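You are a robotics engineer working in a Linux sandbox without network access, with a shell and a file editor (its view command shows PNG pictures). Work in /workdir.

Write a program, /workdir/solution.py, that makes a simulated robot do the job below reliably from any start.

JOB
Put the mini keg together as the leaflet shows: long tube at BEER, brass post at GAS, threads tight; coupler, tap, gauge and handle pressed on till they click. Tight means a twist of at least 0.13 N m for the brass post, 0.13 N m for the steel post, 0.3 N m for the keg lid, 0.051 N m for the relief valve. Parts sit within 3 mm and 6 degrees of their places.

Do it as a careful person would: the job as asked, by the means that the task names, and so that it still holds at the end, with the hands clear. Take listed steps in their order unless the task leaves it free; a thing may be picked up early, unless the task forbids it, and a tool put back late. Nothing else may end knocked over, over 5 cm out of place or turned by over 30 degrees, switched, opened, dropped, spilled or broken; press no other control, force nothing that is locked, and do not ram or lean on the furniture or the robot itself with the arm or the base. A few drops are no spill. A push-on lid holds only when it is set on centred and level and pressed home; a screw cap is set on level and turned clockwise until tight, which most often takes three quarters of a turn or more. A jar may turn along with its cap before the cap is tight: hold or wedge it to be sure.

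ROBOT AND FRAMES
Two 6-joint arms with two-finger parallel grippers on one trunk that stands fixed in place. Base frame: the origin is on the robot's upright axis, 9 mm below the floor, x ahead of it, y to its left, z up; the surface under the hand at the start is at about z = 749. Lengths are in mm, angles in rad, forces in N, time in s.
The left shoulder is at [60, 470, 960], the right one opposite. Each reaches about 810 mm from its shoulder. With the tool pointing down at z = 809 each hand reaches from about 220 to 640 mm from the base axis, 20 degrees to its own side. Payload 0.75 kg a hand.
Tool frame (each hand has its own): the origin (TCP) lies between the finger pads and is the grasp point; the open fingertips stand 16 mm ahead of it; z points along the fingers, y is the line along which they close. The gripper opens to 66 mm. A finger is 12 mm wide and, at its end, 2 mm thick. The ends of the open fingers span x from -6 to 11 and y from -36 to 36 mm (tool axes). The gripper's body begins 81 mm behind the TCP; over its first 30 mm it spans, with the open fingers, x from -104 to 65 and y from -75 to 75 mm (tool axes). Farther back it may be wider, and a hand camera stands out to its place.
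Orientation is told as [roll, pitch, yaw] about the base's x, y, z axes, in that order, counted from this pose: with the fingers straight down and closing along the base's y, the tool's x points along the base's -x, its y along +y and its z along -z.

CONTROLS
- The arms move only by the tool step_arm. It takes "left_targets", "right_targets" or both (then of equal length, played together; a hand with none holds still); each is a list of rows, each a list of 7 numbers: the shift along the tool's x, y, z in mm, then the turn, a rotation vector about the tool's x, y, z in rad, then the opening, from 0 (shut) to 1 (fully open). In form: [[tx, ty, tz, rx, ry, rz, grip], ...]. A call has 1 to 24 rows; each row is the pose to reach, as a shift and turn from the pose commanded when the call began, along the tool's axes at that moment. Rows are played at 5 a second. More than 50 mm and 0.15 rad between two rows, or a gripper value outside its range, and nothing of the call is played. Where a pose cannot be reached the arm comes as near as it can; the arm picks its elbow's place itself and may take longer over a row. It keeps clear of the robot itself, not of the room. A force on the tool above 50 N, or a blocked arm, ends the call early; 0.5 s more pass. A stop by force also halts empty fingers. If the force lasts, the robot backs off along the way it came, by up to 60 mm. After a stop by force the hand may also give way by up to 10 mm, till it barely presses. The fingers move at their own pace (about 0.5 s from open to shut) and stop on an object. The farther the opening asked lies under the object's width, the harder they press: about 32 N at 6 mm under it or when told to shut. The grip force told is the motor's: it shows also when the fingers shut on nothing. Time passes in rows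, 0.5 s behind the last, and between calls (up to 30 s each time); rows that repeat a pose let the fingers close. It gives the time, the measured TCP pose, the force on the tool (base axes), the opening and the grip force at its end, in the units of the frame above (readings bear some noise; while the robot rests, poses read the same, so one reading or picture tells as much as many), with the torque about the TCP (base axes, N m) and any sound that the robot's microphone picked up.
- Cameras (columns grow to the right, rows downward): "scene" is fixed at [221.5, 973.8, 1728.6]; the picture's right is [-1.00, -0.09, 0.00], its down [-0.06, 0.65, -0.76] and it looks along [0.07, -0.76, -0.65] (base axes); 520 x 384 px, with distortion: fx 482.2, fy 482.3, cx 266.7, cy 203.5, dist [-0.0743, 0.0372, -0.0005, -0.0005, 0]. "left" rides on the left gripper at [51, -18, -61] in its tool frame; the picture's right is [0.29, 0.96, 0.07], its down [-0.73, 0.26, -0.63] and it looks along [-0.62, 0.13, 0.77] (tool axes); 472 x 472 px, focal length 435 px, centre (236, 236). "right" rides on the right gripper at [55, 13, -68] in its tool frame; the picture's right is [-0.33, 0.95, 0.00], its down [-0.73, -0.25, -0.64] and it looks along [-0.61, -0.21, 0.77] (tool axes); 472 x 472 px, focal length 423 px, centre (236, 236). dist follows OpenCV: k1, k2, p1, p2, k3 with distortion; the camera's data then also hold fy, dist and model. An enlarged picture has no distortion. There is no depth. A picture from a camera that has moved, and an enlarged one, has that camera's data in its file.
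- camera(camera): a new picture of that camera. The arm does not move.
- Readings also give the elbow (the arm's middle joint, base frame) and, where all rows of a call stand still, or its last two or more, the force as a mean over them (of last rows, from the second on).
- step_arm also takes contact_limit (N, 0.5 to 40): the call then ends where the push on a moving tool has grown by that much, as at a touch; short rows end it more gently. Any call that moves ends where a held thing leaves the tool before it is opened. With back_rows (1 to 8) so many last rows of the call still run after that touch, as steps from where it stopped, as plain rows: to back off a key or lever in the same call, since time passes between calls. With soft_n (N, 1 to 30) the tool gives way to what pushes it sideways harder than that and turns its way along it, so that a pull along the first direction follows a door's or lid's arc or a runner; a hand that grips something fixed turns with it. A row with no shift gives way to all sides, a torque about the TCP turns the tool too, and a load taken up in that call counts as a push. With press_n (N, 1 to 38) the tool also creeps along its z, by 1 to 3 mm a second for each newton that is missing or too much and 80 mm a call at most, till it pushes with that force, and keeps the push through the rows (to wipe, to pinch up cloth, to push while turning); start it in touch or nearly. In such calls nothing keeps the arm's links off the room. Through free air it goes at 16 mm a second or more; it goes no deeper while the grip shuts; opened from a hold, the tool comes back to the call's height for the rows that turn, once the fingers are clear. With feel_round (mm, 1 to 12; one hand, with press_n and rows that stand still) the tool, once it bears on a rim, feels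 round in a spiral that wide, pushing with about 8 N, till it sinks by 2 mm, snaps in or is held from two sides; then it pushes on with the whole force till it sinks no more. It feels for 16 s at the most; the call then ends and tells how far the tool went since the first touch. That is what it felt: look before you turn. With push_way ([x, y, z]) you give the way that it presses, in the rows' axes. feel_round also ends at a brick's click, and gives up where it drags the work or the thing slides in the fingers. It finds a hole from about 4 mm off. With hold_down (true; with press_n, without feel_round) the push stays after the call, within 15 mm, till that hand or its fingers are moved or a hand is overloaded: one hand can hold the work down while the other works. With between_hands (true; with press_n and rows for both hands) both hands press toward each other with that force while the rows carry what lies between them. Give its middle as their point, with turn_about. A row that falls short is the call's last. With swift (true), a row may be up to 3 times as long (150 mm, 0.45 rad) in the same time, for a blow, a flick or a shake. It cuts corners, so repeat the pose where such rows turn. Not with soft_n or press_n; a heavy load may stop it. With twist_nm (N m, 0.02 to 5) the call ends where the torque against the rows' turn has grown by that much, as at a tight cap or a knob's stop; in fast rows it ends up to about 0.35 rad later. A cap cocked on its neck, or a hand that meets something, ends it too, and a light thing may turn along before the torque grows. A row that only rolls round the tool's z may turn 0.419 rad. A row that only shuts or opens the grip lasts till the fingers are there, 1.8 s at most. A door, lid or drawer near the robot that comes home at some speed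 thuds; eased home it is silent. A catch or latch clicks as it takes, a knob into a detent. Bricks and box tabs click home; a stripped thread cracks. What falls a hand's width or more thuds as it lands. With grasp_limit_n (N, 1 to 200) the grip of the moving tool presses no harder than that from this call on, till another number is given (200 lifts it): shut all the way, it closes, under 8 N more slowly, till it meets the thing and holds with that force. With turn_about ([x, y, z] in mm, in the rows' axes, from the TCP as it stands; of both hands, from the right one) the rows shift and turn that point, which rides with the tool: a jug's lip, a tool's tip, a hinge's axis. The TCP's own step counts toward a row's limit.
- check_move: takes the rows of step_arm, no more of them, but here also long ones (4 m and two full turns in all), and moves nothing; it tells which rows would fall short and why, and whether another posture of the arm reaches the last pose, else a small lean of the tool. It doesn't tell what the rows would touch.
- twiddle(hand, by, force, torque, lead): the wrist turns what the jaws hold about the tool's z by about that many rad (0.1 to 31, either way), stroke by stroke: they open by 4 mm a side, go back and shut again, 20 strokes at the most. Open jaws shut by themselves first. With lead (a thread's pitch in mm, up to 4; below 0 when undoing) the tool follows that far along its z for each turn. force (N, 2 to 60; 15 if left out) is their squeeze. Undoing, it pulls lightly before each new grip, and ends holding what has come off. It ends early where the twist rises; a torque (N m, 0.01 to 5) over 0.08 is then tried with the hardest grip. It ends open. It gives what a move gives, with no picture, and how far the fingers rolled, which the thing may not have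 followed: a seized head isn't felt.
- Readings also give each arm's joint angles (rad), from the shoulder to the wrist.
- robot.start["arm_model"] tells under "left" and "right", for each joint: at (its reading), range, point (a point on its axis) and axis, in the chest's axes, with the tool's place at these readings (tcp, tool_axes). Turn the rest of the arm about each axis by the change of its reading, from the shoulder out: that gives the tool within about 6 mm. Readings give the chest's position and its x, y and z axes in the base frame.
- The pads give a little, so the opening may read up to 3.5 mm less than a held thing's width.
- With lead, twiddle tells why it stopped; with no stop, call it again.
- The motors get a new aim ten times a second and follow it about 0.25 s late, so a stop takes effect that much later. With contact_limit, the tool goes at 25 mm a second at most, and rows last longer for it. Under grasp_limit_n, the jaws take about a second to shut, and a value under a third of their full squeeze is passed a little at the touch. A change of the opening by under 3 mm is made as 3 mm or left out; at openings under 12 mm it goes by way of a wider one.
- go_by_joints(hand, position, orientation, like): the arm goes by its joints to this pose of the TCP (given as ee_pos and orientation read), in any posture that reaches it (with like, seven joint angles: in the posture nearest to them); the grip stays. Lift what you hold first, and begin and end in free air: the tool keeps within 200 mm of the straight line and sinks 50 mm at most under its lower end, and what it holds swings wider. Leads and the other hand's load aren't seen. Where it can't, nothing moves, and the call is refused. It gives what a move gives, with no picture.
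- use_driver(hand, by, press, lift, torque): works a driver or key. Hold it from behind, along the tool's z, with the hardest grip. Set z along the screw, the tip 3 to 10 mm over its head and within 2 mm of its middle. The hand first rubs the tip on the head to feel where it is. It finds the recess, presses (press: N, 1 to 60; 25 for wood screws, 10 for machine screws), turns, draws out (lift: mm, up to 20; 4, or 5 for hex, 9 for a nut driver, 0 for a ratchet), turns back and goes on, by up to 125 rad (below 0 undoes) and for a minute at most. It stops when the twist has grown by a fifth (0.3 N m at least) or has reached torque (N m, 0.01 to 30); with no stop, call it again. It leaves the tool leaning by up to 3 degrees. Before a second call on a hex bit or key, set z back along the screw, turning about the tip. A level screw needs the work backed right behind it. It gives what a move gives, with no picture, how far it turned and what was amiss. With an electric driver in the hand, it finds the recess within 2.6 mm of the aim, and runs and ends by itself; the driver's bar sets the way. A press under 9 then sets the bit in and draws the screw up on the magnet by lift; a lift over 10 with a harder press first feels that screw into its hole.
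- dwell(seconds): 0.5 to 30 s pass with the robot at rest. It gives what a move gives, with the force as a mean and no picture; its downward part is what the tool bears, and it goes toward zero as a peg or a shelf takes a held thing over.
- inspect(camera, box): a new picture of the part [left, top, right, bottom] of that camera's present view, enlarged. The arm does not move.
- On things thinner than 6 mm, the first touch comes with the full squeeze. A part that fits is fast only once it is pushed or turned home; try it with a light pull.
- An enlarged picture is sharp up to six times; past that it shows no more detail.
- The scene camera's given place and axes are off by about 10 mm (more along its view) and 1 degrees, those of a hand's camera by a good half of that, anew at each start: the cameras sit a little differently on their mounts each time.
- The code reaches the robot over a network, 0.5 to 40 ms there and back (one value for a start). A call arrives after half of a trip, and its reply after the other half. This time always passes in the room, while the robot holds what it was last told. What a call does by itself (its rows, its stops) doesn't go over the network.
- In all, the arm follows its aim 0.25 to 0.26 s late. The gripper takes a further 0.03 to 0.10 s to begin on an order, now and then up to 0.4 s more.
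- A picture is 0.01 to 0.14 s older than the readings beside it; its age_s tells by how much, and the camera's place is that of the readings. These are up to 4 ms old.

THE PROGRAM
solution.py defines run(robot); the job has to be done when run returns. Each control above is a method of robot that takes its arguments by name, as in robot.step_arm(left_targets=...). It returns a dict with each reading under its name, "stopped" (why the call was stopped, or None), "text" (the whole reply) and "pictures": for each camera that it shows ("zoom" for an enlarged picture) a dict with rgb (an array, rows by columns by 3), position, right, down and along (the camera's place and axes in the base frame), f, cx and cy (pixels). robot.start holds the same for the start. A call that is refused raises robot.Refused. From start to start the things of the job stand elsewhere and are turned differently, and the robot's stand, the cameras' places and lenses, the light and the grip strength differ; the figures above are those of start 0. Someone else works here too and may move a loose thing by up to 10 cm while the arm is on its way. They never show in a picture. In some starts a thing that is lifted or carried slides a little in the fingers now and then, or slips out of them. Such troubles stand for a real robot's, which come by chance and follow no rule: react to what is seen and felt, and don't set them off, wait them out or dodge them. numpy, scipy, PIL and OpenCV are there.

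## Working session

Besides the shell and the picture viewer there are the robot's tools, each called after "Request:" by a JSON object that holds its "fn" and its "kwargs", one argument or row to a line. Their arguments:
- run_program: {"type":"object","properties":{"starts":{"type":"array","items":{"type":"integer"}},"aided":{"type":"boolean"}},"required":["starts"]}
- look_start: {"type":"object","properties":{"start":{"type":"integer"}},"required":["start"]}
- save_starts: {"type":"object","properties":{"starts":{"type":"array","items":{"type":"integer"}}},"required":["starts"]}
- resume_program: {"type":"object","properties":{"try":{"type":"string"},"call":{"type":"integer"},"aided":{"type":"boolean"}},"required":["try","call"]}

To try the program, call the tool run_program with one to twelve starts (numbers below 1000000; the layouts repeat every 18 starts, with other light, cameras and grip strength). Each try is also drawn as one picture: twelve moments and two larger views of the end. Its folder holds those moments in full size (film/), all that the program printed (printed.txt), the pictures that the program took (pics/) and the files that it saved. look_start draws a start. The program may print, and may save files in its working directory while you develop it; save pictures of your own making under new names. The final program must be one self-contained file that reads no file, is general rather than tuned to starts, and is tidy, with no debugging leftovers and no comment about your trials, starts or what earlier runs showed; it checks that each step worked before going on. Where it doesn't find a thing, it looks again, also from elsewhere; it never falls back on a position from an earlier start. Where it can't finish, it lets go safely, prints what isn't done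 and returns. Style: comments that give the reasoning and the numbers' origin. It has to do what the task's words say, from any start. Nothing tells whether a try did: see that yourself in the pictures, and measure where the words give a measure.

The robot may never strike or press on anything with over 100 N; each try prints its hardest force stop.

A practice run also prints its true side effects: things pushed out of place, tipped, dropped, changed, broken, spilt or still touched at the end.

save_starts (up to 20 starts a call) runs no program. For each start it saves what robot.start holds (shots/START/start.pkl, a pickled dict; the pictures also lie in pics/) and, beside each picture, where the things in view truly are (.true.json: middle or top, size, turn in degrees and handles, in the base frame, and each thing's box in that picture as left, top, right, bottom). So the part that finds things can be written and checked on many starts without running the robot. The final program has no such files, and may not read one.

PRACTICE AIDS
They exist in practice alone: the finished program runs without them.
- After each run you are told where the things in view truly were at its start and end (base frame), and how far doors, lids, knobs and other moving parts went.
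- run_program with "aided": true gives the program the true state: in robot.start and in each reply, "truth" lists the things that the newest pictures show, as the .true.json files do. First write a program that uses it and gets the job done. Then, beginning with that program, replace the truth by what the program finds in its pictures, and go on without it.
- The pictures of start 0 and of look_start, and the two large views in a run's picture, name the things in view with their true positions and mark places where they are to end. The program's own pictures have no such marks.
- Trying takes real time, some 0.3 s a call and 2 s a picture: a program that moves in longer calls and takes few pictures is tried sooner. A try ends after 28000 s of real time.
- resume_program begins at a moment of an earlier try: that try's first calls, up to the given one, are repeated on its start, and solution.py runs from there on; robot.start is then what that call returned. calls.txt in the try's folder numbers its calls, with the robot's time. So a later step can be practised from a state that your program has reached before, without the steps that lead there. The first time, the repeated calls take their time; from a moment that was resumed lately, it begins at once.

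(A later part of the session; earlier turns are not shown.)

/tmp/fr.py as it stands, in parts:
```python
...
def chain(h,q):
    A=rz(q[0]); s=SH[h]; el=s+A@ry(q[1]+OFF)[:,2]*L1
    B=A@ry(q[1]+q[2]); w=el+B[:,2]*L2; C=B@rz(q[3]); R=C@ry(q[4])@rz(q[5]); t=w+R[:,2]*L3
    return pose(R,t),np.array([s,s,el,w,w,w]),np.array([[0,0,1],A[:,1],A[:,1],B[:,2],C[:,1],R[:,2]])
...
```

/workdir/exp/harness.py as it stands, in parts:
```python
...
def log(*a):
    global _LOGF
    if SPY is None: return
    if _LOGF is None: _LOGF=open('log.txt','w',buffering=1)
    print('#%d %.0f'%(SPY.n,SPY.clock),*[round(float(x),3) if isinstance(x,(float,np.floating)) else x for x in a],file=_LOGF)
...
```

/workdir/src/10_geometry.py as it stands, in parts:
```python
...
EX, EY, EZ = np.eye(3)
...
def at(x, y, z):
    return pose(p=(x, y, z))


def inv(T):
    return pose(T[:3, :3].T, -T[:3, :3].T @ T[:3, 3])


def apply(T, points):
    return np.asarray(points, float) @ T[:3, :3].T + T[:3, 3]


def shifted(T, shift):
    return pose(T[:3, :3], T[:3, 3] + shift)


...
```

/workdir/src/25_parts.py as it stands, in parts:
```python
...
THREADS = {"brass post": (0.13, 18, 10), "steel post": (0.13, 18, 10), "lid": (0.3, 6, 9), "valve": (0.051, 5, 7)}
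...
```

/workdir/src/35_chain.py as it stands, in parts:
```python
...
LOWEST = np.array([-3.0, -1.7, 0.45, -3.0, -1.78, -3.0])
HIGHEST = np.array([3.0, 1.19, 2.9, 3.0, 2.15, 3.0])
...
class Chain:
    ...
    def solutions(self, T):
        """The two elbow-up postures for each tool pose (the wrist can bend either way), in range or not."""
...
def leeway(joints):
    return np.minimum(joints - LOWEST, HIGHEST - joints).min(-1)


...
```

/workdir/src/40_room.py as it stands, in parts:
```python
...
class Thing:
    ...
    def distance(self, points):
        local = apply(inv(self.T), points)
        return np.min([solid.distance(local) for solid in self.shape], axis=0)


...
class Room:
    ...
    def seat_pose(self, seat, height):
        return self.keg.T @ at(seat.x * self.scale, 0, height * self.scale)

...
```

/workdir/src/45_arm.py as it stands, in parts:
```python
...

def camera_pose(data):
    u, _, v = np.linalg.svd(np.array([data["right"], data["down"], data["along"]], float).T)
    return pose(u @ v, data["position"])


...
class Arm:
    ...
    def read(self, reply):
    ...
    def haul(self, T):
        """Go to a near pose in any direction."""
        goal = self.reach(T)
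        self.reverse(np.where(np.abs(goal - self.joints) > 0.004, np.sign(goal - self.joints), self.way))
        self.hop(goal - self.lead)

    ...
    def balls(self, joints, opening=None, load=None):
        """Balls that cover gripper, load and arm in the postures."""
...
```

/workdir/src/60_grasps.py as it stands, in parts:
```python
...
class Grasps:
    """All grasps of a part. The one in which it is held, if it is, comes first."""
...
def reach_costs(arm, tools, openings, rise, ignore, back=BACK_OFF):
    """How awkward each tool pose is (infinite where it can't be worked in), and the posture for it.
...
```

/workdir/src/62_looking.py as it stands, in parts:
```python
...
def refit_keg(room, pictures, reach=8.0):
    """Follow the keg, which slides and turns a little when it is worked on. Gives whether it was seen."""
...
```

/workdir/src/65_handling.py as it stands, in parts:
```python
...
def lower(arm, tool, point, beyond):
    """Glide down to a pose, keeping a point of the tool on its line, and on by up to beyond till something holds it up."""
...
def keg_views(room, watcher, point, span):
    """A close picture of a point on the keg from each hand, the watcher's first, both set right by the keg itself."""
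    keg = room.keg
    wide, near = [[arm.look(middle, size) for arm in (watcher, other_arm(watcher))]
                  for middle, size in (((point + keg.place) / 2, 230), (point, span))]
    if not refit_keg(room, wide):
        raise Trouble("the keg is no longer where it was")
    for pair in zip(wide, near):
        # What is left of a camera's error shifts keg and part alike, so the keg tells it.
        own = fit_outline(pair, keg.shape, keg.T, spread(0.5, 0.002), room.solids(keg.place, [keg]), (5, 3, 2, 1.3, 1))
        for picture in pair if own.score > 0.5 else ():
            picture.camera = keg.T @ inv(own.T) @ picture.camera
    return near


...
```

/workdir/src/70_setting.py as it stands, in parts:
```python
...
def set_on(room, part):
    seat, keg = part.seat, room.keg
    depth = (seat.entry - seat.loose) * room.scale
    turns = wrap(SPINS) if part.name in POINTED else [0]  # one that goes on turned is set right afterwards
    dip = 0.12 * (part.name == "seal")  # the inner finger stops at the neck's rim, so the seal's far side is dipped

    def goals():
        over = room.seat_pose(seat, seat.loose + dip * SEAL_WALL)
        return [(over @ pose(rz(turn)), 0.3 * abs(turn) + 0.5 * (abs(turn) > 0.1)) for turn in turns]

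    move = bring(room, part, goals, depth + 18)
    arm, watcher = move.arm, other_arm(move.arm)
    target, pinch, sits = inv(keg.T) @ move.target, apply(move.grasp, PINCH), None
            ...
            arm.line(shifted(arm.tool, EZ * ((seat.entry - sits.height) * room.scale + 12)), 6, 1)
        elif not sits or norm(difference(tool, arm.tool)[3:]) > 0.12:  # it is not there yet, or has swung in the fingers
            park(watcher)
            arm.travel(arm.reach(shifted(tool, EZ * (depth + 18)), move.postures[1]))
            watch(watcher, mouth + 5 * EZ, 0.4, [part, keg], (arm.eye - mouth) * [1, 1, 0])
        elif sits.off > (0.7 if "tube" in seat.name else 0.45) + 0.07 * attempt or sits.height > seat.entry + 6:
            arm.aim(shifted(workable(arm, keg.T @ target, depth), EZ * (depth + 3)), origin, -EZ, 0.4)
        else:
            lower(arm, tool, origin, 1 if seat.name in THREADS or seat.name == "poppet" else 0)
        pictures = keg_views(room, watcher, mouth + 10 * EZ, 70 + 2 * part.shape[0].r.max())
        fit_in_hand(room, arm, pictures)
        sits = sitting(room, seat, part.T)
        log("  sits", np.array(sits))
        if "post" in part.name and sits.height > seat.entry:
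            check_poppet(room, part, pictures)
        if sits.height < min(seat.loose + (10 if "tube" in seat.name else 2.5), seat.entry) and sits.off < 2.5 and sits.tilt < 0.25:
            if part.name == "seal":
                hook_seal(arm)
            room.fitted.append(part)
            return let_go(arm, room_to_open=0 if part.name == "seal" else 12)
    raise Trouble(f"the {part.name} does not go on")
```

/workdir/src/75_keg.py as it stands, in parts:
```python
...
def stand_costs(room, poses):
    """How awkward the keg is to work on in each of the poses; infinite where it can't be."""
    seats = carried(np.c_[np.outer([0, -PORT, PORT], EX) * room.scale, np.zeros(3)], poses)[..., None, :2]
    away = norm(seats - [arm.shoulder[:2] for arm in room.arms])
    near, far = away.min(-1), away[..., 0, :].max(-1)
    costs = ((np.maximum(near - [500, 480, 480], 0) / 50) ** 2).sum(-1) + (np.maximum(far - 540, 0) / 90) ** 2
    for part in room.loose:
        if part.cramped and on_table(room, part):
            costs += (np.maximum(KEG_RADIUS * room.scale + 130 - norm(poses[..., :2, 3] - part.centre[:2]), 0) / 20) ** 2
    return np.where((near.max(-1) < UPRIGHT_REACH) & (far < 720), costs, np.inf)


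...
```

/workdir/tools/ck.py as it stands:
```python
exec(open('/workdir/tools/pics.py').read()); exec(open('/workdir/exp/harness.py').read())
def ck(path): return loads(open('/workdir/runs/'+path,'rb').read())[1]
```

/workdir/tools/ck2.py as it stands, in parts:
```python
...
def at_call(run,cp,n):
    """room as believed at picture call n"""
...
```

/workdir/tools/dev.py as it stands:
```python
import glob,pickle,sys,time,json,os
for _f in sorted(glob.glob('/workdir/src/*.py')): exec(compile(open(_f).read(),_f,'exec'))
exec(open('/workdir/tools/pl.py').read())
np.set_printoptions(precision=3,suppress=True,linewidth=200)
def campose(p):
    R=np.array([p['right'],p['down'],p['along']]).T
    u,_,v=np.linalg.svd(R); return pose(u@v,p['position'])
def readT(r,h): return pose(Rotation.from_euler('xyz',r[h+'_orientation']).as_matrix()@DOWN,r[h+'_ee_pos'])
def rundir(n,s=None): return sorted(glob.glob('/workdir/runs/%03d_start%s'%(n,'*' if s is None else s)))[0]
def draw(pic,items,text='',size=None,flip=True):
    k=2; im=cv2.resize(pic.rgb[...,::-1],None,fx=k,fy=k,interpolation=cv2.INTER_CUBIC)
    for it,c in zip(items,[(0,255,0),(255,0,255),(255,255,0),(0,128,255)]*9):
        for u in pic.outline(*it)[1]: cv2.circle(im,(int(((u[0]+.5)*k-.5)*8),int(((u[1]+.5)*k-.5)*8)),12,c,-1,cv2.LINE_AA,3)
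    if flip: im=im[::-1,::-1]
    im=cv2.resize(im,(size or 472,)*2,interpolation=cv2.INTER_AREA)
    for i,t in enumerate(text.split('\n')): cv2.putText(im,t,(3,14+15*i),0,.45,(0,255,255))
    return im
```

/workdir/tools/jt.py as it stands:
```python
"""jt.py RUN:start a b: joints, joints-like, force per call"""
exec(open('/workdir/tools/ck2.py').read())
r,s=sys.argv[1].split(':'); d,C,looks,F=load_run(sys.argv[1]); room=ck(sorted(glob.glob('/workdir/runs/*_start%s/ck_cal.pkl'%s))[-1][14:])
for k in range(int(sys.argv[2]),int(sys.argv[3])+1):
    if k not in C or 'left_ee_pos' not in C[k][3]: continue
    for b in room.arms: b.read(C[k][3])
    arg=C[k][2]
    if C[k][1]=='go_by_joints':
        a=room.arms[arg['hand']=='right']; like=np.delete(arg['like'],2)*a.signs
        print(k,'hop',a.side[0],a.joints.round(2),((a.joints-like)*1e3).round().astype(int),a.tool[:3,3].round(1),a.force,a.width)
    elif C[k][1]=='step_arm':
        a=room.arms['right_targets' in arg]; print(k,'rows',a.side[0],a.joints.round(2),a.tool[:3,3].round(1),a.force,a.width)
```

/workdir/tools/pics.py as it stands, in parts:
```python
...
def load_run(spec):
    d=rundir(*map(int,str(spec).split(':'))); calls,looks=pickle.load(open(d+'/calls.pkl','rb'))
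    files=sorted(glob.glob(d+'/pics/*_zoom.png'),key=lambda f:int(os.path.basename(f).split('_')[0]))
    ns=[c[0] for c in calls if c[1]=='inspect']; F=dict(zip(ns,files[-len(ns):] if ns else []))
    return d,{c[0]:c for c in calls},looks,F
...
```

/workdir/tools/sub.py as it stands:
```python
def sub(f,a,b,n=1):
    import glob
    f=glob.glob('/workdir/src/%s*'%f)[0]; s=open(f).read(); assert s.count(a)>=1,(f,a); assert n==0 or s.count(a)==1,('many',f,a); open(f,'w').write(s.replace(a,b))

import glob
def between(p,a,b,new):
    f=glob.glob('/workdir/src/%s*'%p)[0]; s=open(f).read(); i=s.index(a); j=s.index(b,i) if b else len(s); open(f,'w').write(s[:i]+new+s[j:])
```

```bash
cd /workdir && tools/L 041 34 570 590; cat > /tmp/a.py <<'E'
exec(open('/workdir/tools/ck2.py').read())
room,pics=at_call('041_start34','p3',575)
arm=room.arms[0]; pp=room.parts[3]
for p in room.parts[2:4]:
    print(p.centre, apply(inv(arm.tool),apply(p.T,EZ*26)))
b=arm.balls(arm.joints)[0]
d=pp.distance(b[:,:3])-b[:,3]; i=d.argmin(); print(d[i],apply(inv(arm.tool),b[i,:3]),b[i,3], arm.mount[:3,3])
E
python3 /tmp/a.py; python3 tools/pics.py 041:34 4 380 550 551 572 573
```

```text
#570 lower [0.18 0.54 1.04] 0.0 [0.2 4.4 4.2]
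#571 >> go_by_joints None {'heard': 'thud'}
#571 lower [0.28 0.44 0.94] -2.0 [-2.6 6.1 6.]
#572 lower [0.39 0.01 0.94] -4.0 [-2.4 6.6 6.3]
#576 keg 0.62 287.20 [0.38 -0.00 0.00]
#576 in hand 0.67 300.54 0.89 [0.22 -0.10 -0.30 0.00 -0.00 0.00] [-62.84 -0.08 7.22]
#576 sits [0.15 7.22 0.00 -1.82]
#587 keg 0.80 475.96 [-1.35 0.35 0.00]
#587 on seat brass post 0.71 326.07 0.83 [0.16 7.22 0.00 -1.81]
[281.833 -86.236 905.2  ] [ 1.196 -0.393 10.632]
[303.974  38.524 905.348] [ 18.618 120.885 -21.779]
60.070507380428275 [ 18.96  57.87 -37.3 ] 0.0 [ 59.576  -7.635 -65.633]
3
```

View /tmp/m.png

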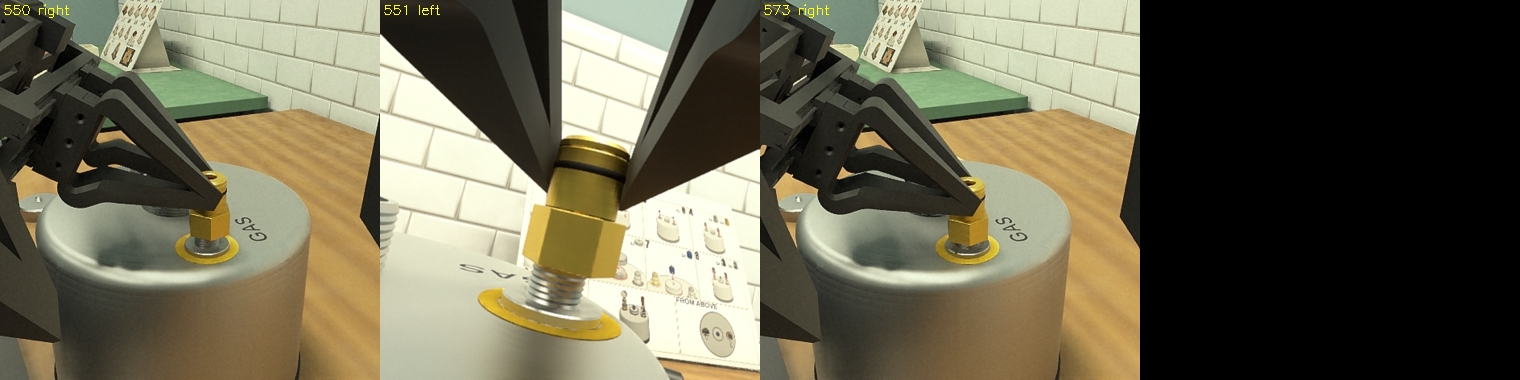

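```bash
cd /workdir && tools/L 041 34 440 468 | grep -v "aim\|keg 0"; python3 tools/pics.py 041:34 4 380 463 464 465 466 487 488 495 504
```

```text
#441 in hand 0.62 120.13 0.93 [-0.21 -0.14 -0.16 -0.00 0.00 -0.] [63.58 -1.70 30.80]
#441 sits [1.81 30.80 0.00 -1.83]
#449 in hand 0.63 108.37 0.93 [-0.01 0.07 -0.27 -0.00 0.00 -0.] [63.11 0.26 16.1]
#449 sits [0.40 16.1 0.00 -1.83]
#450 lower [-0.33 0.62 3.26] 3.72 [1.2 -1.8 2.4]
#451 lower [0.03 -0.56 -0.65] 0.0 [0.4 -0.9 2.7]
#455 in hand 0.61 63.58 0.91 [-0.04 -0.37 -0.47 -0.02 0.01 0.] [61.78 0.01 6.39]
#455 sits [0.84 6.39 0.03 -1.83]
#466 on seat poppet 0.69 128.07 0.88 [0.97 7.37 0.00 -1.83]
#467 TRUTH poppet [([302.0, 36.0, 905.0], -167.0, 0, [892.0, 918.0]), ([279.0, -88.0, 905.0], -52.0, 0, [892.0, 918.0])]
#467 TRUTH keg [([291.0, -25.0, 820.0], 79.0, 0, [739.0, 902.0])]
#468 CHECKPOINT p3 468
#468 ===== brass post
#468 stand [290. -20. 884.73] 0.0 0.07 0.08 []
8
```

View /tmp/m.png

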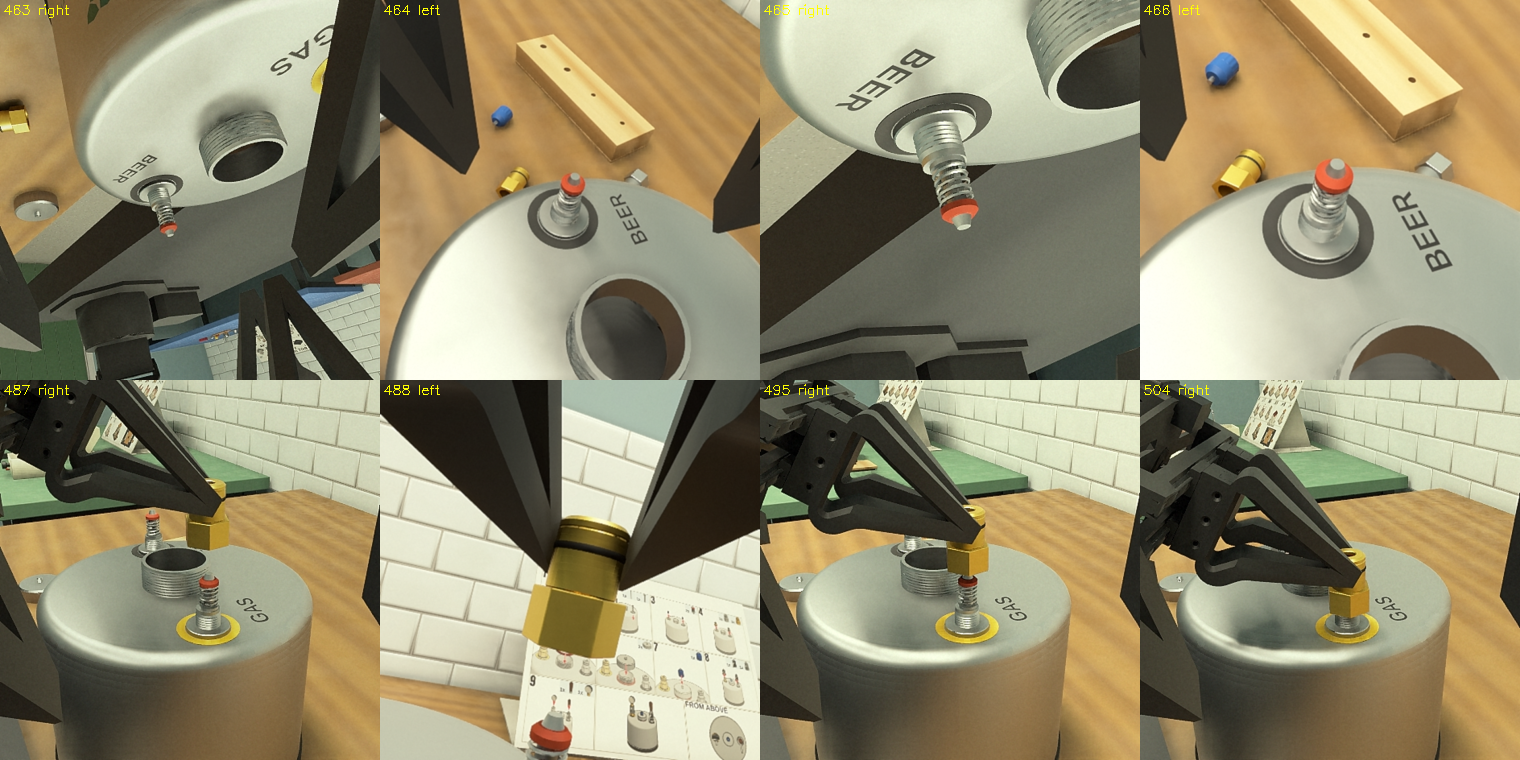

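```bash
cd /workdir && python3 tools/pics.py 041:34 4 380 509 534 555 561; python3 tools/jt.py 041:34 564 573 | cut -c1-200; tools/L 041 34 683 790 | grep -i "found\|plan"
```

```text
4
565 hop l [-1.44  0.54  1.5  -1.94 -0.88  1.34] [ 3  4  0 -8 -2  1] [274.1 -82.2 948.8] [ 0.  -2.2  1.8] 17.3
566 hop l [-1.44  0.55  1.5  -1.93 -0.88  1.33] [  2   6  -2 -10  -3   1] [273.8 -82.3 943.3] [ 1.  -1.8  0.8] 17.3
567 hop l [-1.44  0.56  1.5  -1.91 -0.87  1.31] [ 2  5 -3 -9 -2  4] [273.8 -83.  938.7] [ 0.7 -1.   1.9] 17.3
568 hop l [-1.44  0.57  1.51 -1.9  -0.86  1.29] [ 3  4  0 -7  3  1] [273.5 -82.5 933.3] [ 0.2 -1.5  1.8] 17.3
569 hop l [-1.44  0.57  1.52 -1.89 -0.86  1.27] [ 1  3  2 -8  2  1] [273.2 -81.8 928.1] [-0.1 -1.5  2.2] 17.3
570 hop l [-1.44  0.58  1.52 -1.88 -0.86  1.26] [ 1  1  1 -9 -3 -2] [274.2 -81.5 924.5] [0.2 4.4 4.2] 17.3
571 hop l [-1.44  0.58  1.52 -1.88 -0.86  1.26] [  2  -3   1 -12  -3   3] [274.3 -81.6 924.4] [-2.6  6.1  6. ] 17.3
572 hop l [-1.44  0.58  1.52 -1.88 -0.86  1.25] [  2  -7   2 -10  -2   7] [274.4 -82.  924.4] [-2.4  6.6  6.3] 17.3
#687 plan steel post left 1.87 True tilt 1.56 17.3 [566.01 450. 749.63] -0.0
#781 found poppet 0.47 [429.93 328.09 745.40] [-1. 0.00 0.02]
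#787 plan poppet left 5.18 True tilt 0.69 10.65 [305.00 37.95 892.34] 1.0
```

View /tmp/m.png

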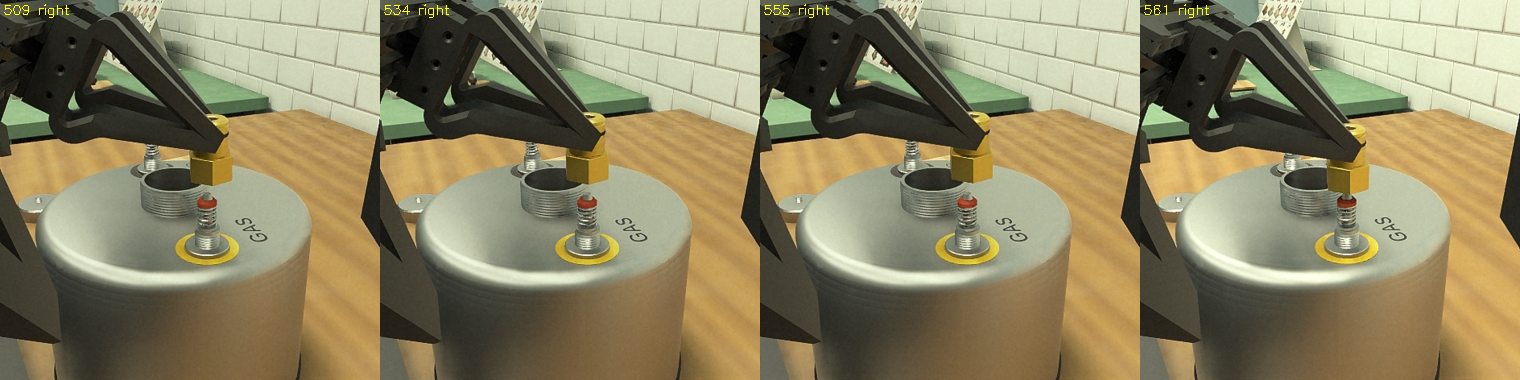

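```bash
cd /workdir && python3 tools/jt.py 041:37 240 263 | cut -c1-200; cat > tools/ins.py <<'E'
import re,sys,glob
# per part: the sequence of (off,height) seen while setting it on
for d in sorted(glob.glob('/workdir/runs/%s_start*'%sys.argv[1])):
    out=[]
    for l in open(d+'/log.txt'):
        if '=====' in l: out.append('| '+l.split('=====')[1].strip()[:7])
        m=re.search(r'plan .* (left|right) ([\d.]+) (True|False)',l)
        if m and out: out.append('%s%.1f%s'%(m[1][0].upper(),float(m[2]),'' if m[3]=='True' else '*'))
        m=re.search(r'sits \[(.*)\]',l)
        if m:
            v=[float(x) for x in m[1].split()]; out.append('%.1f/%.0f'%(v[0],v[1]))
    s=' '.join(out)
    if len(sys.argv)>2: s=' '.join('|'+x for x in s.split('|') if any(k in x for k in sys.argv[2:]))
    print(d.split('start')[1],s)
E
python3 tools/ins.py 041 long short popp brass steel
```

```text
240 hop l [-1.26  0.82  0.6  -2.87 -0.95 -0.47] [ 5 26  7  3 -1  2] [ 312.7 -185.  1035.4] [ 2.9 -7.8  2.2] 6.8
241 hop l [-1.25  0.8   0.62 -2.86 -0.94 -0.48] [ -4  60 -10  -9 -14   9] [ 314.4 -182.6 1044.6] [  3.3 -10.9   1. ] 6.8
242 hop l [-1.26  0.8   0.62 -2.86 -0.94 -0.49] [ 2  6 21  5  5 -6] [ 311.5 -183.  1045.9] [-3.6 11.1 -3.4] 6.8
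243 hop l [-1.25  0.79  0.63 -2.85 -0.93 -0.5 ] [ -5  61 -10  -4 -13  -2] [ 315.6 -182.  1045.6] [  3.6 -12.3   3. ] 6.8
244 hop l [-1.25  0.8   0.61 -2.87 -0.95 -0.48] [ 4 10 11 -4 -1 -4] [ 311.8 -183.  1046.1] [-2.8 12.3 -4.3] 6.8
245 hop l [-1.25  0.79  0.64 -2.86 -0.93 -0.49] [ -4  58  -6  -6 -11   5] [ 315.8 -181.3 1045.8] [  4.3 -12.8   2.4] 6.8
246 hop l [-1.26  0.79  0.62 -2.87 -0.94 -0.48] [ 3  3 23  1  5 -7] [ 311.3 -182.6 1046.3] [-2.4 10.3 -4. ] 6.8
247 hop l [-1.25  0.79  0.64 -2.86 -0.93 -0.49] [ -2  56  -3  -9 -11   7] [ 316.6 -180.8 1046.2] [  4.  -11.9   1.9] 6.8
248 hop l [-1.26  0.8   0.62 -2.87 -0.94 -0.48] [ 5  5 22 -4  5  1] [ 311.5 -183.1 1045.3] [-3.1 11.1 -3.5] 6.8
249 hop l [-1.25  0.79  0.63 -2.86 -0.92 -0.49] [ -1  57  -3 -10  -7   5] [ 316.2 -181.9 1045.6] [  2.8 -11.4   0.8] 6.8
254 hop l [-1.25  0.8   0.62 -2.89 -0.94 -0.47] [ 3  3 25  2  9 -3] [ 310.5 -183.5 1045.4] [-3.4 11.5 -3.9] 6.8
255 hop l [-1.24  0.79  0.63 -2.88 -0.92 -0.48] [-1 56 -1 -7 -6  4] [ 316.1 -181.7 1045.6] [  4.1 -12.9   1.7] 6.8
256 hop l [-1.25  0.79  0.63 -2.89 -0.94 -0.47] [ 6  1 28 -6 13 -1] [ 310.7 -183.  1046.1] [-3.1  9.9 -3.5] 6.8
257 hop l [-1.25  0.79  0.63 -2.87 -0.93 -0.49] [ -4  59  -8  -2 -14   2] [ 314.9 -181.4 1045.7] [  4.4 -13.6   3.3] 6.8
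258 hop l [-1.25  0.8   0.61 -2.89 -0.95 -0.47] [ 3 10  9  1 -4 -3] [ 310.7 -183.3 1046. ] [-3.2 11.2 -3.7] 6.8
259 hop l [-1.25  0.79  0.63 -2.88 -0.93 -0.48] [ -3  61 -13  -8 -18   7] [ 315.5 -181.4 1046.3] [  3.5 -12.2   2.9] 6.8
260 hop l [-1.25  0.8   0.62 -2.89 -0.94 -0.48] [ 3  8 15  1 -2 -7] [ 310.6 -183.  1045.7] [-3.8 11.9 -3. ] 6.8
261 hop l [-1.25  0.79  0.63 -2.88 -0.93 -0.49] [ -2  63 -13  -7 -16   4] [ 315.9 -181.9 1045.2] [  3.8 -13.    2.9] 6.8
262 hop l [-1.25  0.79  0.63 -2.89 -0.93 -0.48] [ 5  3 25 -4 10 -2] [ 311.  -182.9 1046.1] [-4.1 12.1 -3. ] 6.8
263 hop l [-1.25  0.78  0.65 -2.87 -0.91 -0.49] [-3 53  3 -3 -5 -1] [ 315.6 -180.9 1046.7] [  3.6 -11.9   3.4] 6.8
20 | long tu L1.6 2.5/32 0.5/14 0.6/-99  | short t L5.0 0.9/29 0.2/14 0.2/-6  | poppet L1.6 4.2/28 0.3/17 0.8/7  | poppet L1.8 3.5/28 0.3/16 1.1/7  | brass p L1.8 2.8/48 0.1/37 1.2/13 2.9/43 0.2/36 0.2/7  | steel p L2.3 1.6/53 0.6/36 0.4/37 0.6/11 0.7/46 0.7/36 0.2/6 
24 | long tu L1.7 3.0/25 0.2/15 0.7/-102  | short t L2.1 4.6/22 0.1/14 0.7/-5  | poppet L2.0 0.5/29 0.8/16 0.1/16 0.8/7  | poppet L2.2 0.8/30 0.3/16 0.4/7  | brass p L1.8 2.1/49 0.5/36 1.8/11 1.3/43 0.2/36 0.9/13 0.7/43 0.3/36 0.1/6  | steel p R10.8* R2.7 1.2/51 0.3/36 0.8/7 
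25 | long tu L1.5 2.2/25 0.8/15 0.4/14 0.6/-100  | short t L1.6 1.5/28 L0.8 3.8/27 0.1/15 0.7/-6  | poppet L1.8 1.0/27 0.4/17 1.1/8  | poppet L1.6 1.7/29 0.5/16 1.3/7  | brass p L1.5 0.9/50 0.7/37 0.5/36 0.1/7  | steel p L1.7 1.5/48 0.1/36 0.9/10 0.6/43 0.3/37 0.3/7 
31 | long tu L1.8 0.6/29 0.3/17 0.9/-100  | short t L1.7 0.9/29 0.3/15 0.6/-6  | poppet L1.8 1.1/30 0.3/19 1.3/9  | poppet L2.0 0.9/30 0.9/18 0.2/16 1.5/9  | brass p L1.9 0.7/52 0.5/37 1.1/13 0.4/44 0.4/36 1.0/7  | steel p L2.0 L1.9 1.1/54 1.8/39 1.6/36 0.2/37 0.1/6 
32 | long tu L1.6 2.3/28 0.3/15 0.6/-100  | short t L3.9 0.6/28 0.2/15 0.6/-6  | poppet L2.3 1.1/28 0.8/16 0.6/16 1.4/7  | poppet L1.8 2.3/30 0.4/17 0.8/7  | brass p R3.4 1.0/49 0.3/36 0.2/7  | steel p L1.9 1.2/50 0.2/37 0.1/7 
33 | long tu L1.6 5.3/28 0.4/14 0.7/-101  | short t L1.9 2.0/27 0.4/14 0.7/-5  | poppet L1.7 5.0/31 0.4/15 0.6/7  | poppet L1.9 1.6/30 0.1/16 0.6/7  | brass p L1.7 4.3/51 0.2/36 0.2/7  | steel p L2.8 1.7/51 0.4/37 2.2/11 1.1/39 0.3/37 0.1/7 
34 | long tu L1.5 1.3/28 0.4/14 0.5/-100  | short t L2.3 0.6/29 0.5/14 0.9/-5  | poppet L1.9 0.2/30 0.2/16 0.5/7  | poppet L1.6 1.8/31 0.4/16 0.8/6  | brass p L1.8 1.9/50 0.3/36 2.4/13 2.1/43 0.3/37 1.2/11 0.9/44 0.1/37 1.9/11 2.3/43 0.3/37 0.2/7  | steel p L1.9 1.1/50 L1.9 L5.2 2.2/30 0.2/16 0.5/7 L1.8 1.6/51 0.6/36 0.4/37 0.1/7 
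35 | long tu L2.9 2.5/23 0.4/14 0.7/-101  | short t L1.9 0.5/31 0.3/14 0.5/-4  | poppet L1.8 1.4/32 0.3/16 0.8/7  | poppet L2.7 1.4/30 0.3/16 0.7/7  | brass p L2.2 2.1/52 0.4/36 1.7/11 1.3/44 0.3/37 0.0/6  | steel p R4.7 2.4/50 0.7/37 0.4/36 2.2/14 3.0/45 0.4/36 0.1/6 
36 | long tu L2.0 3.3/29 0.2/13 0.7/-100  | short t L3.2 0.8/31 0.5/14 0.5/-5  | poppet L2.1 1.6/31 0.2/16 0.1/7  | poppet L2.5 2.5/29 0.3/15 0.8/7  | brass p L1.8 0.9/50 0.4/37 1.1/11 0.9/42 0.1/36 0.3/8  | steel p L4.8* R1.3 2.8/53 0.3/36 0.1/8 
37 | long tu L2.9 2.1/31 2.4/14 1.4/14 1.2/14 0.3/14 1.4/10 3.0/22 0.1/14 2.6/-100 5.4/23 0.7/14 0.8/12 1.4/22 2.2/15 L10.8* L13.3* L5.8 2.0/31 0.4/14 0.1/13 0.6/11 3.5/22 0.9/15 0.7/-100  | short t L2.9 1.3/32 0.3/13 0.5/-6  | poppet R2.1 0.9/32 0.3/16 1.2/7  | poppet
```

```bash
cd /workdir && cat tools/jt.py; cat tools/ck.py | head -30; grep -n "def load_run" -A12 tools/*.py | head -30
```

```text
"""jt.py RUN:start a b: joints, joints-like, force per call"""
exec(open('/workdir/tools/ck2.py').read())
r,s=sys.argv[1].split(':'); d,C,looks,F=load_run(sys.argv[1]); room=ck(sorted(glob.glob('/workdir/runs/*_start%s/ck_cal.pkl'%s))[-1][14:])
for k in range(int(sys.argv[2]),int(sys.argv[3])+1):
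    if k not in C or 'left_ee_pos' not in C[k][3]: continue
    for b in room.arms: b.read(C[k][3])
    arg=C[k][2]
    if C[k][1]=='go_by_joints':
        a=room.arms[arg['hand']=='right']; like=np.delete(arg['like'],2)*a.signs
        print(k,'hop',a.side[0],a.joints.round(2),((a.joints-like)*1e3).round().astype(int),a.tool[:3,3].round(1),a.force,a.width)
    elif C[k][1]=='step_arm':
        a=room.arms['right_targets' in arg]; print(k,'rows',a.side[0],a.joints.round(2),a.tool[:3,3].round(1),a.force,a.width)
exec(open('/workdir/tools/pics.py').read()); exec(open('/workdir/exp/harness.py').read())
def ck(path): return loads(open('/workdir/runs/'+path,'rb').read())[1]
tools/pics.py:4:def load_run(spec):
tools/pics.py-5-    d=rundir(*map(int,str(spec).split(':'))); calls,looks=pickle.load(open(d+'/calls.pkl','rb'))
tools/pics.py-6-    files=sorted(glob.glob(d+'/pics/*_zoom.png'),key=lambda f:int(os.path.basename(f).split('_')[0]))
tools/pics.py-7-    ns=[c[0] for c in calls if c[1]=='inspect']; F=dict(zip(ns,files[-len(ns):] if ns else []))
tools/pics.py-8-    return d,{c[0]:c for c in calls},looks,F
tools/pics.py-9-def get_pic(looks,F,n):
tools/pics.py-10-    L=looks[n]; p=Picture(dict(rgb=cv2.imread(F[n])[...,::-1].copy(),f=L['f'],cx=L['centre'][0]+.5,cy=L['centre'][1]+.5),L['camera'])
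tools/pics.py-11-    for finger in fingers(L['width']): p.cover(apply(L['tool'],np.vstack([finger[:4],finger[:4]+1.4*(finger[4:]-finger[:4])])))
tools/pics.py-12-    return p
tools/pics.py-13-if __name__=='__main__' and 'pics.py' in sys.argv[0]:
tools/pics.py-14-    d,C,looks,F=load_run(sys.argv[1]); ims=[]
tools/pics.py-15-    for a in sys.argv[4:]:
tools/pics.py-16-        if a=='-o': continue
```

```bash
cd /workdir && cat > /tmp/a.py <<'E'
exec(open('/workdir/tools/ck2.py').read())
import re
rows=[]
for s in (20,24,25,31,32,33,34,35,36):
    d,C,looks,F=load_run('041:%d'%s); room=ck('041_start%d/ck_cal.pkl'%s); part=''
    ns=[]
    for l in open(d+'/log.txt'):
        if '=====' in l: part=l
        if 'lower' in l and 'post' in part: ns.append(int(l.split()[0][1:]))
    for k in ns:
        if k-1 not in ns: continue
        a=room.arms[C[k][2]['hand']=='right']; out=[]
        for j in (k-1,k):
            a.read(C[j][3]); out+= [a.joints.copy(), np.delete(C[j][2]['like'],2)*a.signs]
        rows.append(np.r_[out[2]-out[0],out[3]-out[1],a.force[2]])
        if s==34 and k<572: print(k,((out[3]-out[1])*1e3).round(1),((out[2]-out[0])*1e3).round(1))
R=np.array(rows); R=R[R[:,12]<3]*1e3
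print(len(R),'std of (moved-commanded)',(R[:,:6]-R[:,6:12]).std(0))
for j in (0,3,4,5):
    o=np.argsort(np.abs(R[:,6+j])); print(j,[(np.abs(R[c,6+j]).mean().round(1),(R[c,j]*np.sign(R[c,6+j])).mean().round(1),(np.abs(R[c,j])<0.25).mean().round(1)) for c in np.array_split(o,5)])
E
python3 /tmp/a.py | sed 's/np.float64//g'
```

```text
500 [ -0.    9.1   5.3  12.1   3.9 -18.4] [ -0.6   7.7   9.8  16.5   6.6 -22.3]
501 [  1.   10.5   4.1  12.8   4.6 -18.6] [  0.2  10.    2.5   8.5   7.6 -14.6]
502 [  2.    8.7   6.8  14.    5.5 -19.6] [ -0.6   9.9   6.5  18.    3.3 -23. ]
503 [  6.6   8.8   6.6  14.    4.8 -19.7] [  1.3   2.    1.   13.8   1.2 -12.4]
524 [ -0.7   7.4   8.   12.6   4.  -19.7] [ -0.5   2.3  16.3  15.8   8.6 -21.4]
525 [  0.3  10.5   1.9  10.5   3.8 -15.7] [ -1.1  10.3   0.5   7.9   1.6 -15.6]
526 [  1.    8.8   3.5  10.8   4.2 -15.5] [  0.9   9.6   7.9  25.2   8.3 -26.6]
527 [ -0.    7.9   6.5  12.4   3.8 -18.6] [ -1.2   7.7   4.2  13.6   0.5 -16.7]
528 [  0.2   5.6   4.9   9.2   2.8 -13.6] [ 0.7 -1.1  5.6 11.4  4.1 -8.9]
545 [ -0.    8.4   5.2  11.3   4.  -17.2] [ -0.4   8.3   3.7   7.9   3.5 -15.1]
546 [  0.7   7.5   6.3  11.9   4.5 -17.4] [  0.3   6.2   8.2  11.6   6.1 -17. ]
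547 [  0.9   8.7   4.2  11.4   4.3 -16.4] [  0.3   8.5   4.5  11.3   6.7 -17. ]
548 [  1.3   8.2   5.7  12.4   4.7 -17.6] [ -1.    5.1   6.3  14.3   2.6 -17.1]
549 [  6.7   7.7   4.6  11.3   4.3 -15.7] [  2.6   4.9   3.1  19.9   5.5 -15.5]
566 [ -0.    8.1   5.   10.9   3.8 -16.6] [ -0.8   9.3   3.3   9.3   2.1 -16.5]
567 [ -0.    8.7   4.9  11.5   3.8 -17.4] [  0.    8.4   3.3  12.1   5.2 -14.9]
568 [  0.4   6.6   7.1  11.9   4.1 -17.5] [  0.6   5.4  10.2  13.8   8.7 -20.4]
569 [  0.9   7.7   5.2  11.5   4.1 -16.5] [ -0.4   6.6   7.4  10.8   3.  -16.9]
570 [  1.2   9.3   1.8  10.1   3.8 -14.2] [  1.2   7.6   1.2   9.2  -0.4 -16.9]
571 [-0.4  4.5 -0.5  3.4  0.6 -5.3] [ 0.2  0.5 -0.5  0.   0.1  0.1]
124 std of (moved-commanded) [1.306 5.826 4.418 3.293 2.71  3.858]
0 [((0.0), (0.0), (0.4)), ((0.1), (0.1), (0.4)), ((0.5), (0.0), (0.4)), ((0.9), (0.3), (0.3)), ((4.8), (2.8), (0.1))]
3 [((0.4), (0.2), (0.2)), ((2.0), (2.5), (0.0)), ((5.0), (4.9), (0.0)), ((8.4), (6.9), (0.0)), ((11.9), (12.2), (0.0))]
4 [((0.5), (0.9), (0.0)), ((2.4), (2.3), (0.0)), ((4.2), (4.6), (0.0)), ((6.4), (5.4), (0.0)), ((12.3), (12.0), (0.0))]
5 [((5.1), (4.1), (0.0)), ((9.6), (8.9), (0.0)), ((12.4), (11.8), (0.0)), ((15.9), (16.1), (0.0)), ((18.4), (18.8), (0.0))]
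```

```bash
cd /workdir && cat > /tmp/a.py <<'E'
exec(open('/workdir/tools/ck2.py').read())
room,pics=at_call('041_start37','keg',373)
p=room.parts[0]; arm=room.arms[0]; print(arm.held)
T=room.seat_pose(p.seat,p.seat.loose); g=Grasps(room,p); tools=T@g.poses[:24]; rise=110.2*room.scale+18
st=np.stack([tools, tools @ at(0, 0, -40), at(0, 0, rise) @ tools, at(0, 0, rise / 3) @ tools], 1)
J=np.swapaxes(arm.chain.solutions(st),1,2)
for i in range(24):
    for b in (0,1):
        if leeway(J[i,b]).min()>-0.2: print(i,b,leeway(J[i,b]).round(2),J[i,b,:,4].round(2),J[i,b,0].round(2))
print(reach_costs(arm,tools,20,rise,[p])[0].round(1))
print(LOWEST,HIGHEST)
E
python3 /tmp/a.py | sed 's/np.float64//g'
```

```text
<__main__.Part object at 0x7f1ea555fcb0>
0 0 [ 0.05  0.09 -0.09 -0.01] [0.34 0.31 0.74 0.45] [-1.15  0.77  1.1  -0.26  0.34 -2.95]
0 1 [0.12 0.16 0.   0.06] [-0.39 -0.36 -0.79 -0.51] [-1.15  0.77  1.1   2.88 -0.39  0.19]
1 0 [0.4  0.55 0.28 0.44] [0.39 0.37 0.78 0.5 ] [-1.23  0.79  1.08  0.46  0.39  2.46]
1 1 [0.31 0.38 0.1  0.22] [-0.44 -0.42 -0.83 -0.55] [-1.23  0.79  1.08 -2.69 -0.44 -0.69]
2 0 [ 0.33  0.47 -0.    0.36] [0.64 0.64 1.03 0.73] [-1.31  0.86  0.94  0.75  0.64  2.02]
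2 1 [ 0.33  0.47 -0.    0.36] [-0.69 -0.69 -1.08 -0.78] [-1.31  0.86  0.94 -2.39 -0.69 -1.12]
23 0 [0.37 0.51 0.16 0.41] [0.54 0.53 0.91 0.63] [-1.07  0.82  1.01 -0.72  0.54 -2.34]
23 1 [0.37 0.51 0.16 0.41] [-0.59 -0.58 -0.96 -0.68] [-1.07  0.82  1.01  2.42 -0.59  0.8 ]
[inf inf inf inf inf inf inf inf inf inf inf inf inf inf inf inf inf inf inf inf inf inf inf inf]
[-3.   -1.7   0.45 -3.   -1.78 -3.  ] [3.   1.19 2.9  3.   2.15 3.  ]
```

```bash
cd /workdir && cat > /tmp/e.py <<'E'
exec(open('tools/sub.py').read())
sub('75','''    near, far = away.min(-1), away[..., 0, :].max(-1)
    costs = ((np.maximum(near - [500, 480, 480], 0) / 50) ** 2).sum(-1) + (np.maximum(far - 540, 0) / 90) ** 2
''','''    near, far = away.min(-1), away.max((-1, -2))  # the nearer arm screws, but either may bring the part
    costs = ((np.maximum(near - [500, 480, 480], 0) / 50) ** 2).sum(-1) + (np.maximum(far - 590, 0) / 60) ** 2
''')
sub('75','(far < 720)','(far < 780)')
sub('70','''            lower(arm, tool, origin, 1 if seat.name in THREADS or seat.name == "poppet" else 0)
''','''            for _ in range(4):  # where it meets a rim, it is lifted a little and tried again: the hand's scatter searches
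                short = lower(arm, tool, origin, 1 if seat.name in THREADS or seat.name == "poppet" else 0)
                if short < slack or dip:
                    break
                arm.haul(shifted(tool, EZ * (short + 8)))
''')
sub('70','''        if sits.height < min(seat.loose + (10 if "tube" in seat.name else 2.5), seat.entry) and sits.off < 2.5 and sits.tilt < 0.25:
''','''        if sits.height < seat.loose + slack and sits.off < max(slack, 2.5) and sits.tilt < 0.25:
''')
sub('70','''    depth = (seat.entry - seat.loose) * room.scale
''','''    depth = (seat.entry - seat.loose) * room.scale
    slack = 10 if "tube" in seat.name else min(2.5, seat.entry - seat.loose)  # how far it may drop when it is let go
''')
sub('65','''    if not refit_keg(room, wide):
''','''    if not (refit_keg(room, wide) or refit_keg(room, wide[:1])):
''')
sub('45','''np.abs(goal - self.joints) > 0.004, np.sign''','''np.abs(goal - self.joints) > SCATTER, np.sign''')
sub('45','''

def camera_pose''','''SCATTER = np.array([1.3, 4, 4, 4, 4, 4]) * 1e-3  # of the joints, after like moves


def camera_pose''')
E
python3 /tmp/e.py; sed -n 8,13p src/45_arm.py;  tools/L 041 33 736 806 | grep -v "keg 0\|aim" | cut -c1-130| awk 'NR%3==1 || !/tighten/'; tools/L 041 36 586 629 | grep -v "keg 0\|aim" | cut -c1-130; grep -h "stroke.* True .*\[" runs/041*/log.txt | sed 's/  */ /g' | cut -c1-100
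```

```text
FRICTION, LOAD_FRICTION = np.array([2.6, 8.2, 6.5, 2.3, 3.2, 2.7]) * 1e-3, np.array([0, 0.5, 0.15, 0.1, 0.5, 0])
SCATTER = np.array([1.3, 4, 4, 4, 4, 4]) * 1e-3  # of the joints, after like moves


def camera_pose(data):
    u, _, v = np.linalg.svd(np.array([data["right"], data["down"], data["along"]], float).T)
#737 squeeze steel post 18.6 19.74 [-0.30 -0.19 -0.]
#739 >> step_arm stopped in row 18 (right hand): the torque grew by the amount asked; the commanded pose is now the measured one {
#743 tighten 2 [0.10 0.20 -0.09 0.00 0. -0.03] [1.4 3.3 14.1] 0.12 17.1
#746 tighten 5 [0.01 0.29 -0.10 0.00 -0.00 -0.10] [0.4 0.3 7.7] 0.13 17.1
#749 tighten 8 [-0.09 0.29 -0.20 0.00 -0.00 -0.18] [-1.3 0.6 7.3] 0.07 16.4
#752 tighten 11 [-0.19 0.49 -0.30 0. -0.00 -0.26] [-0.7 0.1 8.9] 0.07 15.8
#755 tighten 14 [-0.28 0.68 -0.52 -0. -0.00 -0.34] [1.2 4.6 9.7] 0.07 15.2
#758 tighten 17 [-0.57 1.08 -1.20 0.00 -0.00 -0.41] [3.2 6.1 12.8] 0.0 14.9
#761 >> go_by_joints stopped (right hand): the held thing left the tool; the commanded pose is now the measured one {'stopped (rig
#761 TROUBLE the right arm was stopped: stopped (right hand): the held thing left the tool; the commanded pose is now the measured
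#765 stand [290. -50. 889.61] 0.0 0.24 0.29 []
#772 on seat steel post 0.57 338.66 0.96 [0.11 2.79 0.00 -1.85]
#781 in [-0.21 -0.49 0.19]
#783 squeeze steel post 18.9 19.74 [-0.2 0.00 0.]
#785 >> step_arm stopped in row 5 (right hand): the torque grew by the amount asked; the commanded pose is now the measured one {'
#790 tighten 3 [0.00 0.00 -0.09 0.00 -0. -0.05] [2.6 2.7 6.2] 0.11 18.3
#793 tighten 6 [0.10 0.00 -0.2 0.00 -0.00 -0.13] [0. -0.2 8.] 0.16 18.3
#795 stroke steel post True True -1.85 0.27 [-0.93 -1.30 -3.81]
#804 on seat steel post 0.72 324.74 0.96 [0.03 2.79 0.00 -2.14]
#805 TRUTH steel post [([358.0, -101.0, 909.0], -90.0, 0, [892.0, 926.0])]
#805 TRUTH keg [([298.0, -70.0, 821.0], -27.0, 0, [734.0, 907.0])]
#806 CHECKPOINT p5 806
#806 ===== seal
#806 stand [290. -50. 889.61] 0.0 0.25 0.31 []
#587 squeeze brass post 17.4 18.36 [-1.20 1.09 -0.00]
#589 >> step_arm stopped in row 21 (right hand): the torque grew by the amount asked; the commanded pose is now the measured one {
#592 tighten 1 [0.09 0. -0.00 0. -0. -0.01] [1.6 4.6 8.] 0.08 16.8
#593 tighten 2 [0.10 0.00 -0.09 -0.00 -0.00 -0.04] [1. 1.5 10.] 0.1 16.8
#594 tighten 3 [0.00 0.00 -0.09 -0.00 -0.00 -0.06] [-1.1 0. 8.1] 0.11 16.8
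#595 tighten 4 [0.10 0.00 -0.09 -0.00 -0.00 -0.09] [3.7 4.3 12.8] 0.11 16.8
#596 tighten 5 [0.10 0.10 -0.09 -0.00 -0.00 -0.11] [3.5 4.7 13.4] 0.15 16.8
#597 tighten 6 [0.1 0.10 -0.09 -0. -0.00 -0.14] [2.2 5.5 12.9] 0.12 16.8
#598 tighten 7 [0.09 0.10 -0.1 0. -0.00 -0.15] [3.2 5.1 13.7] 0.17 16.8
#598 stroke brass post True False 2.95 0.17 [0.79 0.23 -2.24]
#605 in [0.02 -0.38 0.37]
#607 squeeze brass post 17.4 18.36 [-0.10 0.09 -0.21]
#609 >> step_arm stopped in row 3 (right hand): the torque grew by the amount asked; the commanded pose is now the measured one {'
#612 tighten 1 [0.00 -0.00 0.00 -0.00 0. -0.01] [-0.2 0.3 3.3] 0.18 16.8
#613 tighten 2 [0.19 0.10 -0.10 0.00 -0.00 -0.03] [3.6 2.6 14.6] 0.15 16.8
#614 tighten 3 [0.1 0.00 -0.09 -0.00 -0. -0.06] [-0.7 -1.5 10.8] 0.19 16.8
#615 tighten 4 [0.1 0.00 -0.09 -0.00 -0. -0.08] [2.2 3.9 12.2] 0.2 16.8
#616 tighten 5 [0.09 0.10 -0.09 -0. -0.00 -0.10] [2.3 3.6 13.2] 0.21 16.8
#617 tighten 6 [0.09 0.10 -0.2 -0. -0.00 -0.12] [3.6 3.9 12.6] 0.29 16.8
#618 tighten 7 [0.09 0.10 -0.2 -0. -0.00 -0.14] [2.1 4. 12.2] 0.33 16.8
#618 stroke brass post True True -2.49 0.33 [0.89 -0.69 -1.72]
#627 on seat brass post 0.70 317.80 0.85 [0.08 2.71 0.00 0.56]
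#628 TRUTH brass post [([319.0, -74.0, 911.0], -144.0, 0, [896.0, 927.0])]
#628 TRUTH keg [([292.0, -131.0, 830.0], -116.0, 0, [749.0, 910.0])]
#629 CHECKPOINT p4 629
#629 ===== steel post
#629 stand [290. -130. 893.14] 0.0 1.31 1.36 []
#573 816 stroke brass post True True -2.175 0.24 [-2.321 0.236 -2.55 ]
#814 1130 stroke steel post True True -2.106 0.24 [ 0.391 -0.644 -3.481]
#604 852 stroke brass post True True 1.446 0.37 [-0.27 -0.316 -2.157]
#742 1060 stroke steel post True True 1.185 0.38 [-1.248 0.347 -1.8 ]
#550 800 stroke brass post True True -1.649 0.32 [-0.83 -0.811 -0.209]
#699 971 stroke steel post True True -1.814 0.45 [-2.058 -2.051 -2.062]
#674 1061 stroke brass post True True -2.222 0.32 [-1.319 0.635 -0.62 ]
#896 1392 stroke steel post True True -2.051 0.27 [-0.076 -1.385 -1.972]
#543 828 stroke brass post True True -1.3 0.38 [-2.454 1.209 -2.233]
#657 977 stroke steel post True True -1.289 0.41 [ 0.072 0.964 -0.235]
#609 906 stroke brass post True True 1.448 0.28 [ 0.477 -1.884 -2.922]
#795 1125 stroke steel post True True -1.858 0.27 [-0.931 -1.303 -3.815]
#651 887 stroke brass post True True 1.199 0.33 [-0.102 -0.099 -2.307]
#959 1318 stroke steel post True True 1.329 0.37 [ 0.308 -0.321 -2.44 ]
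#599 846 stroke brass post True True 2.418 0.39 [ 0.252 0.199 -2.788]
#733 1006 stroke steel post True True 2.437 0.36 [ 0.543 -0.393 -2.212]
#598 898 stroke brass post True False 2.957 0.17 [ 0.795 0.231 -2.249]
#618 920 stroke brass post True True -2.497 0.33 [ 0.897 -0.699 -1.723]
#778 1158 stroke steel post True True -2.57 0.28 [ 0.932 -0.221 -0.698]
```

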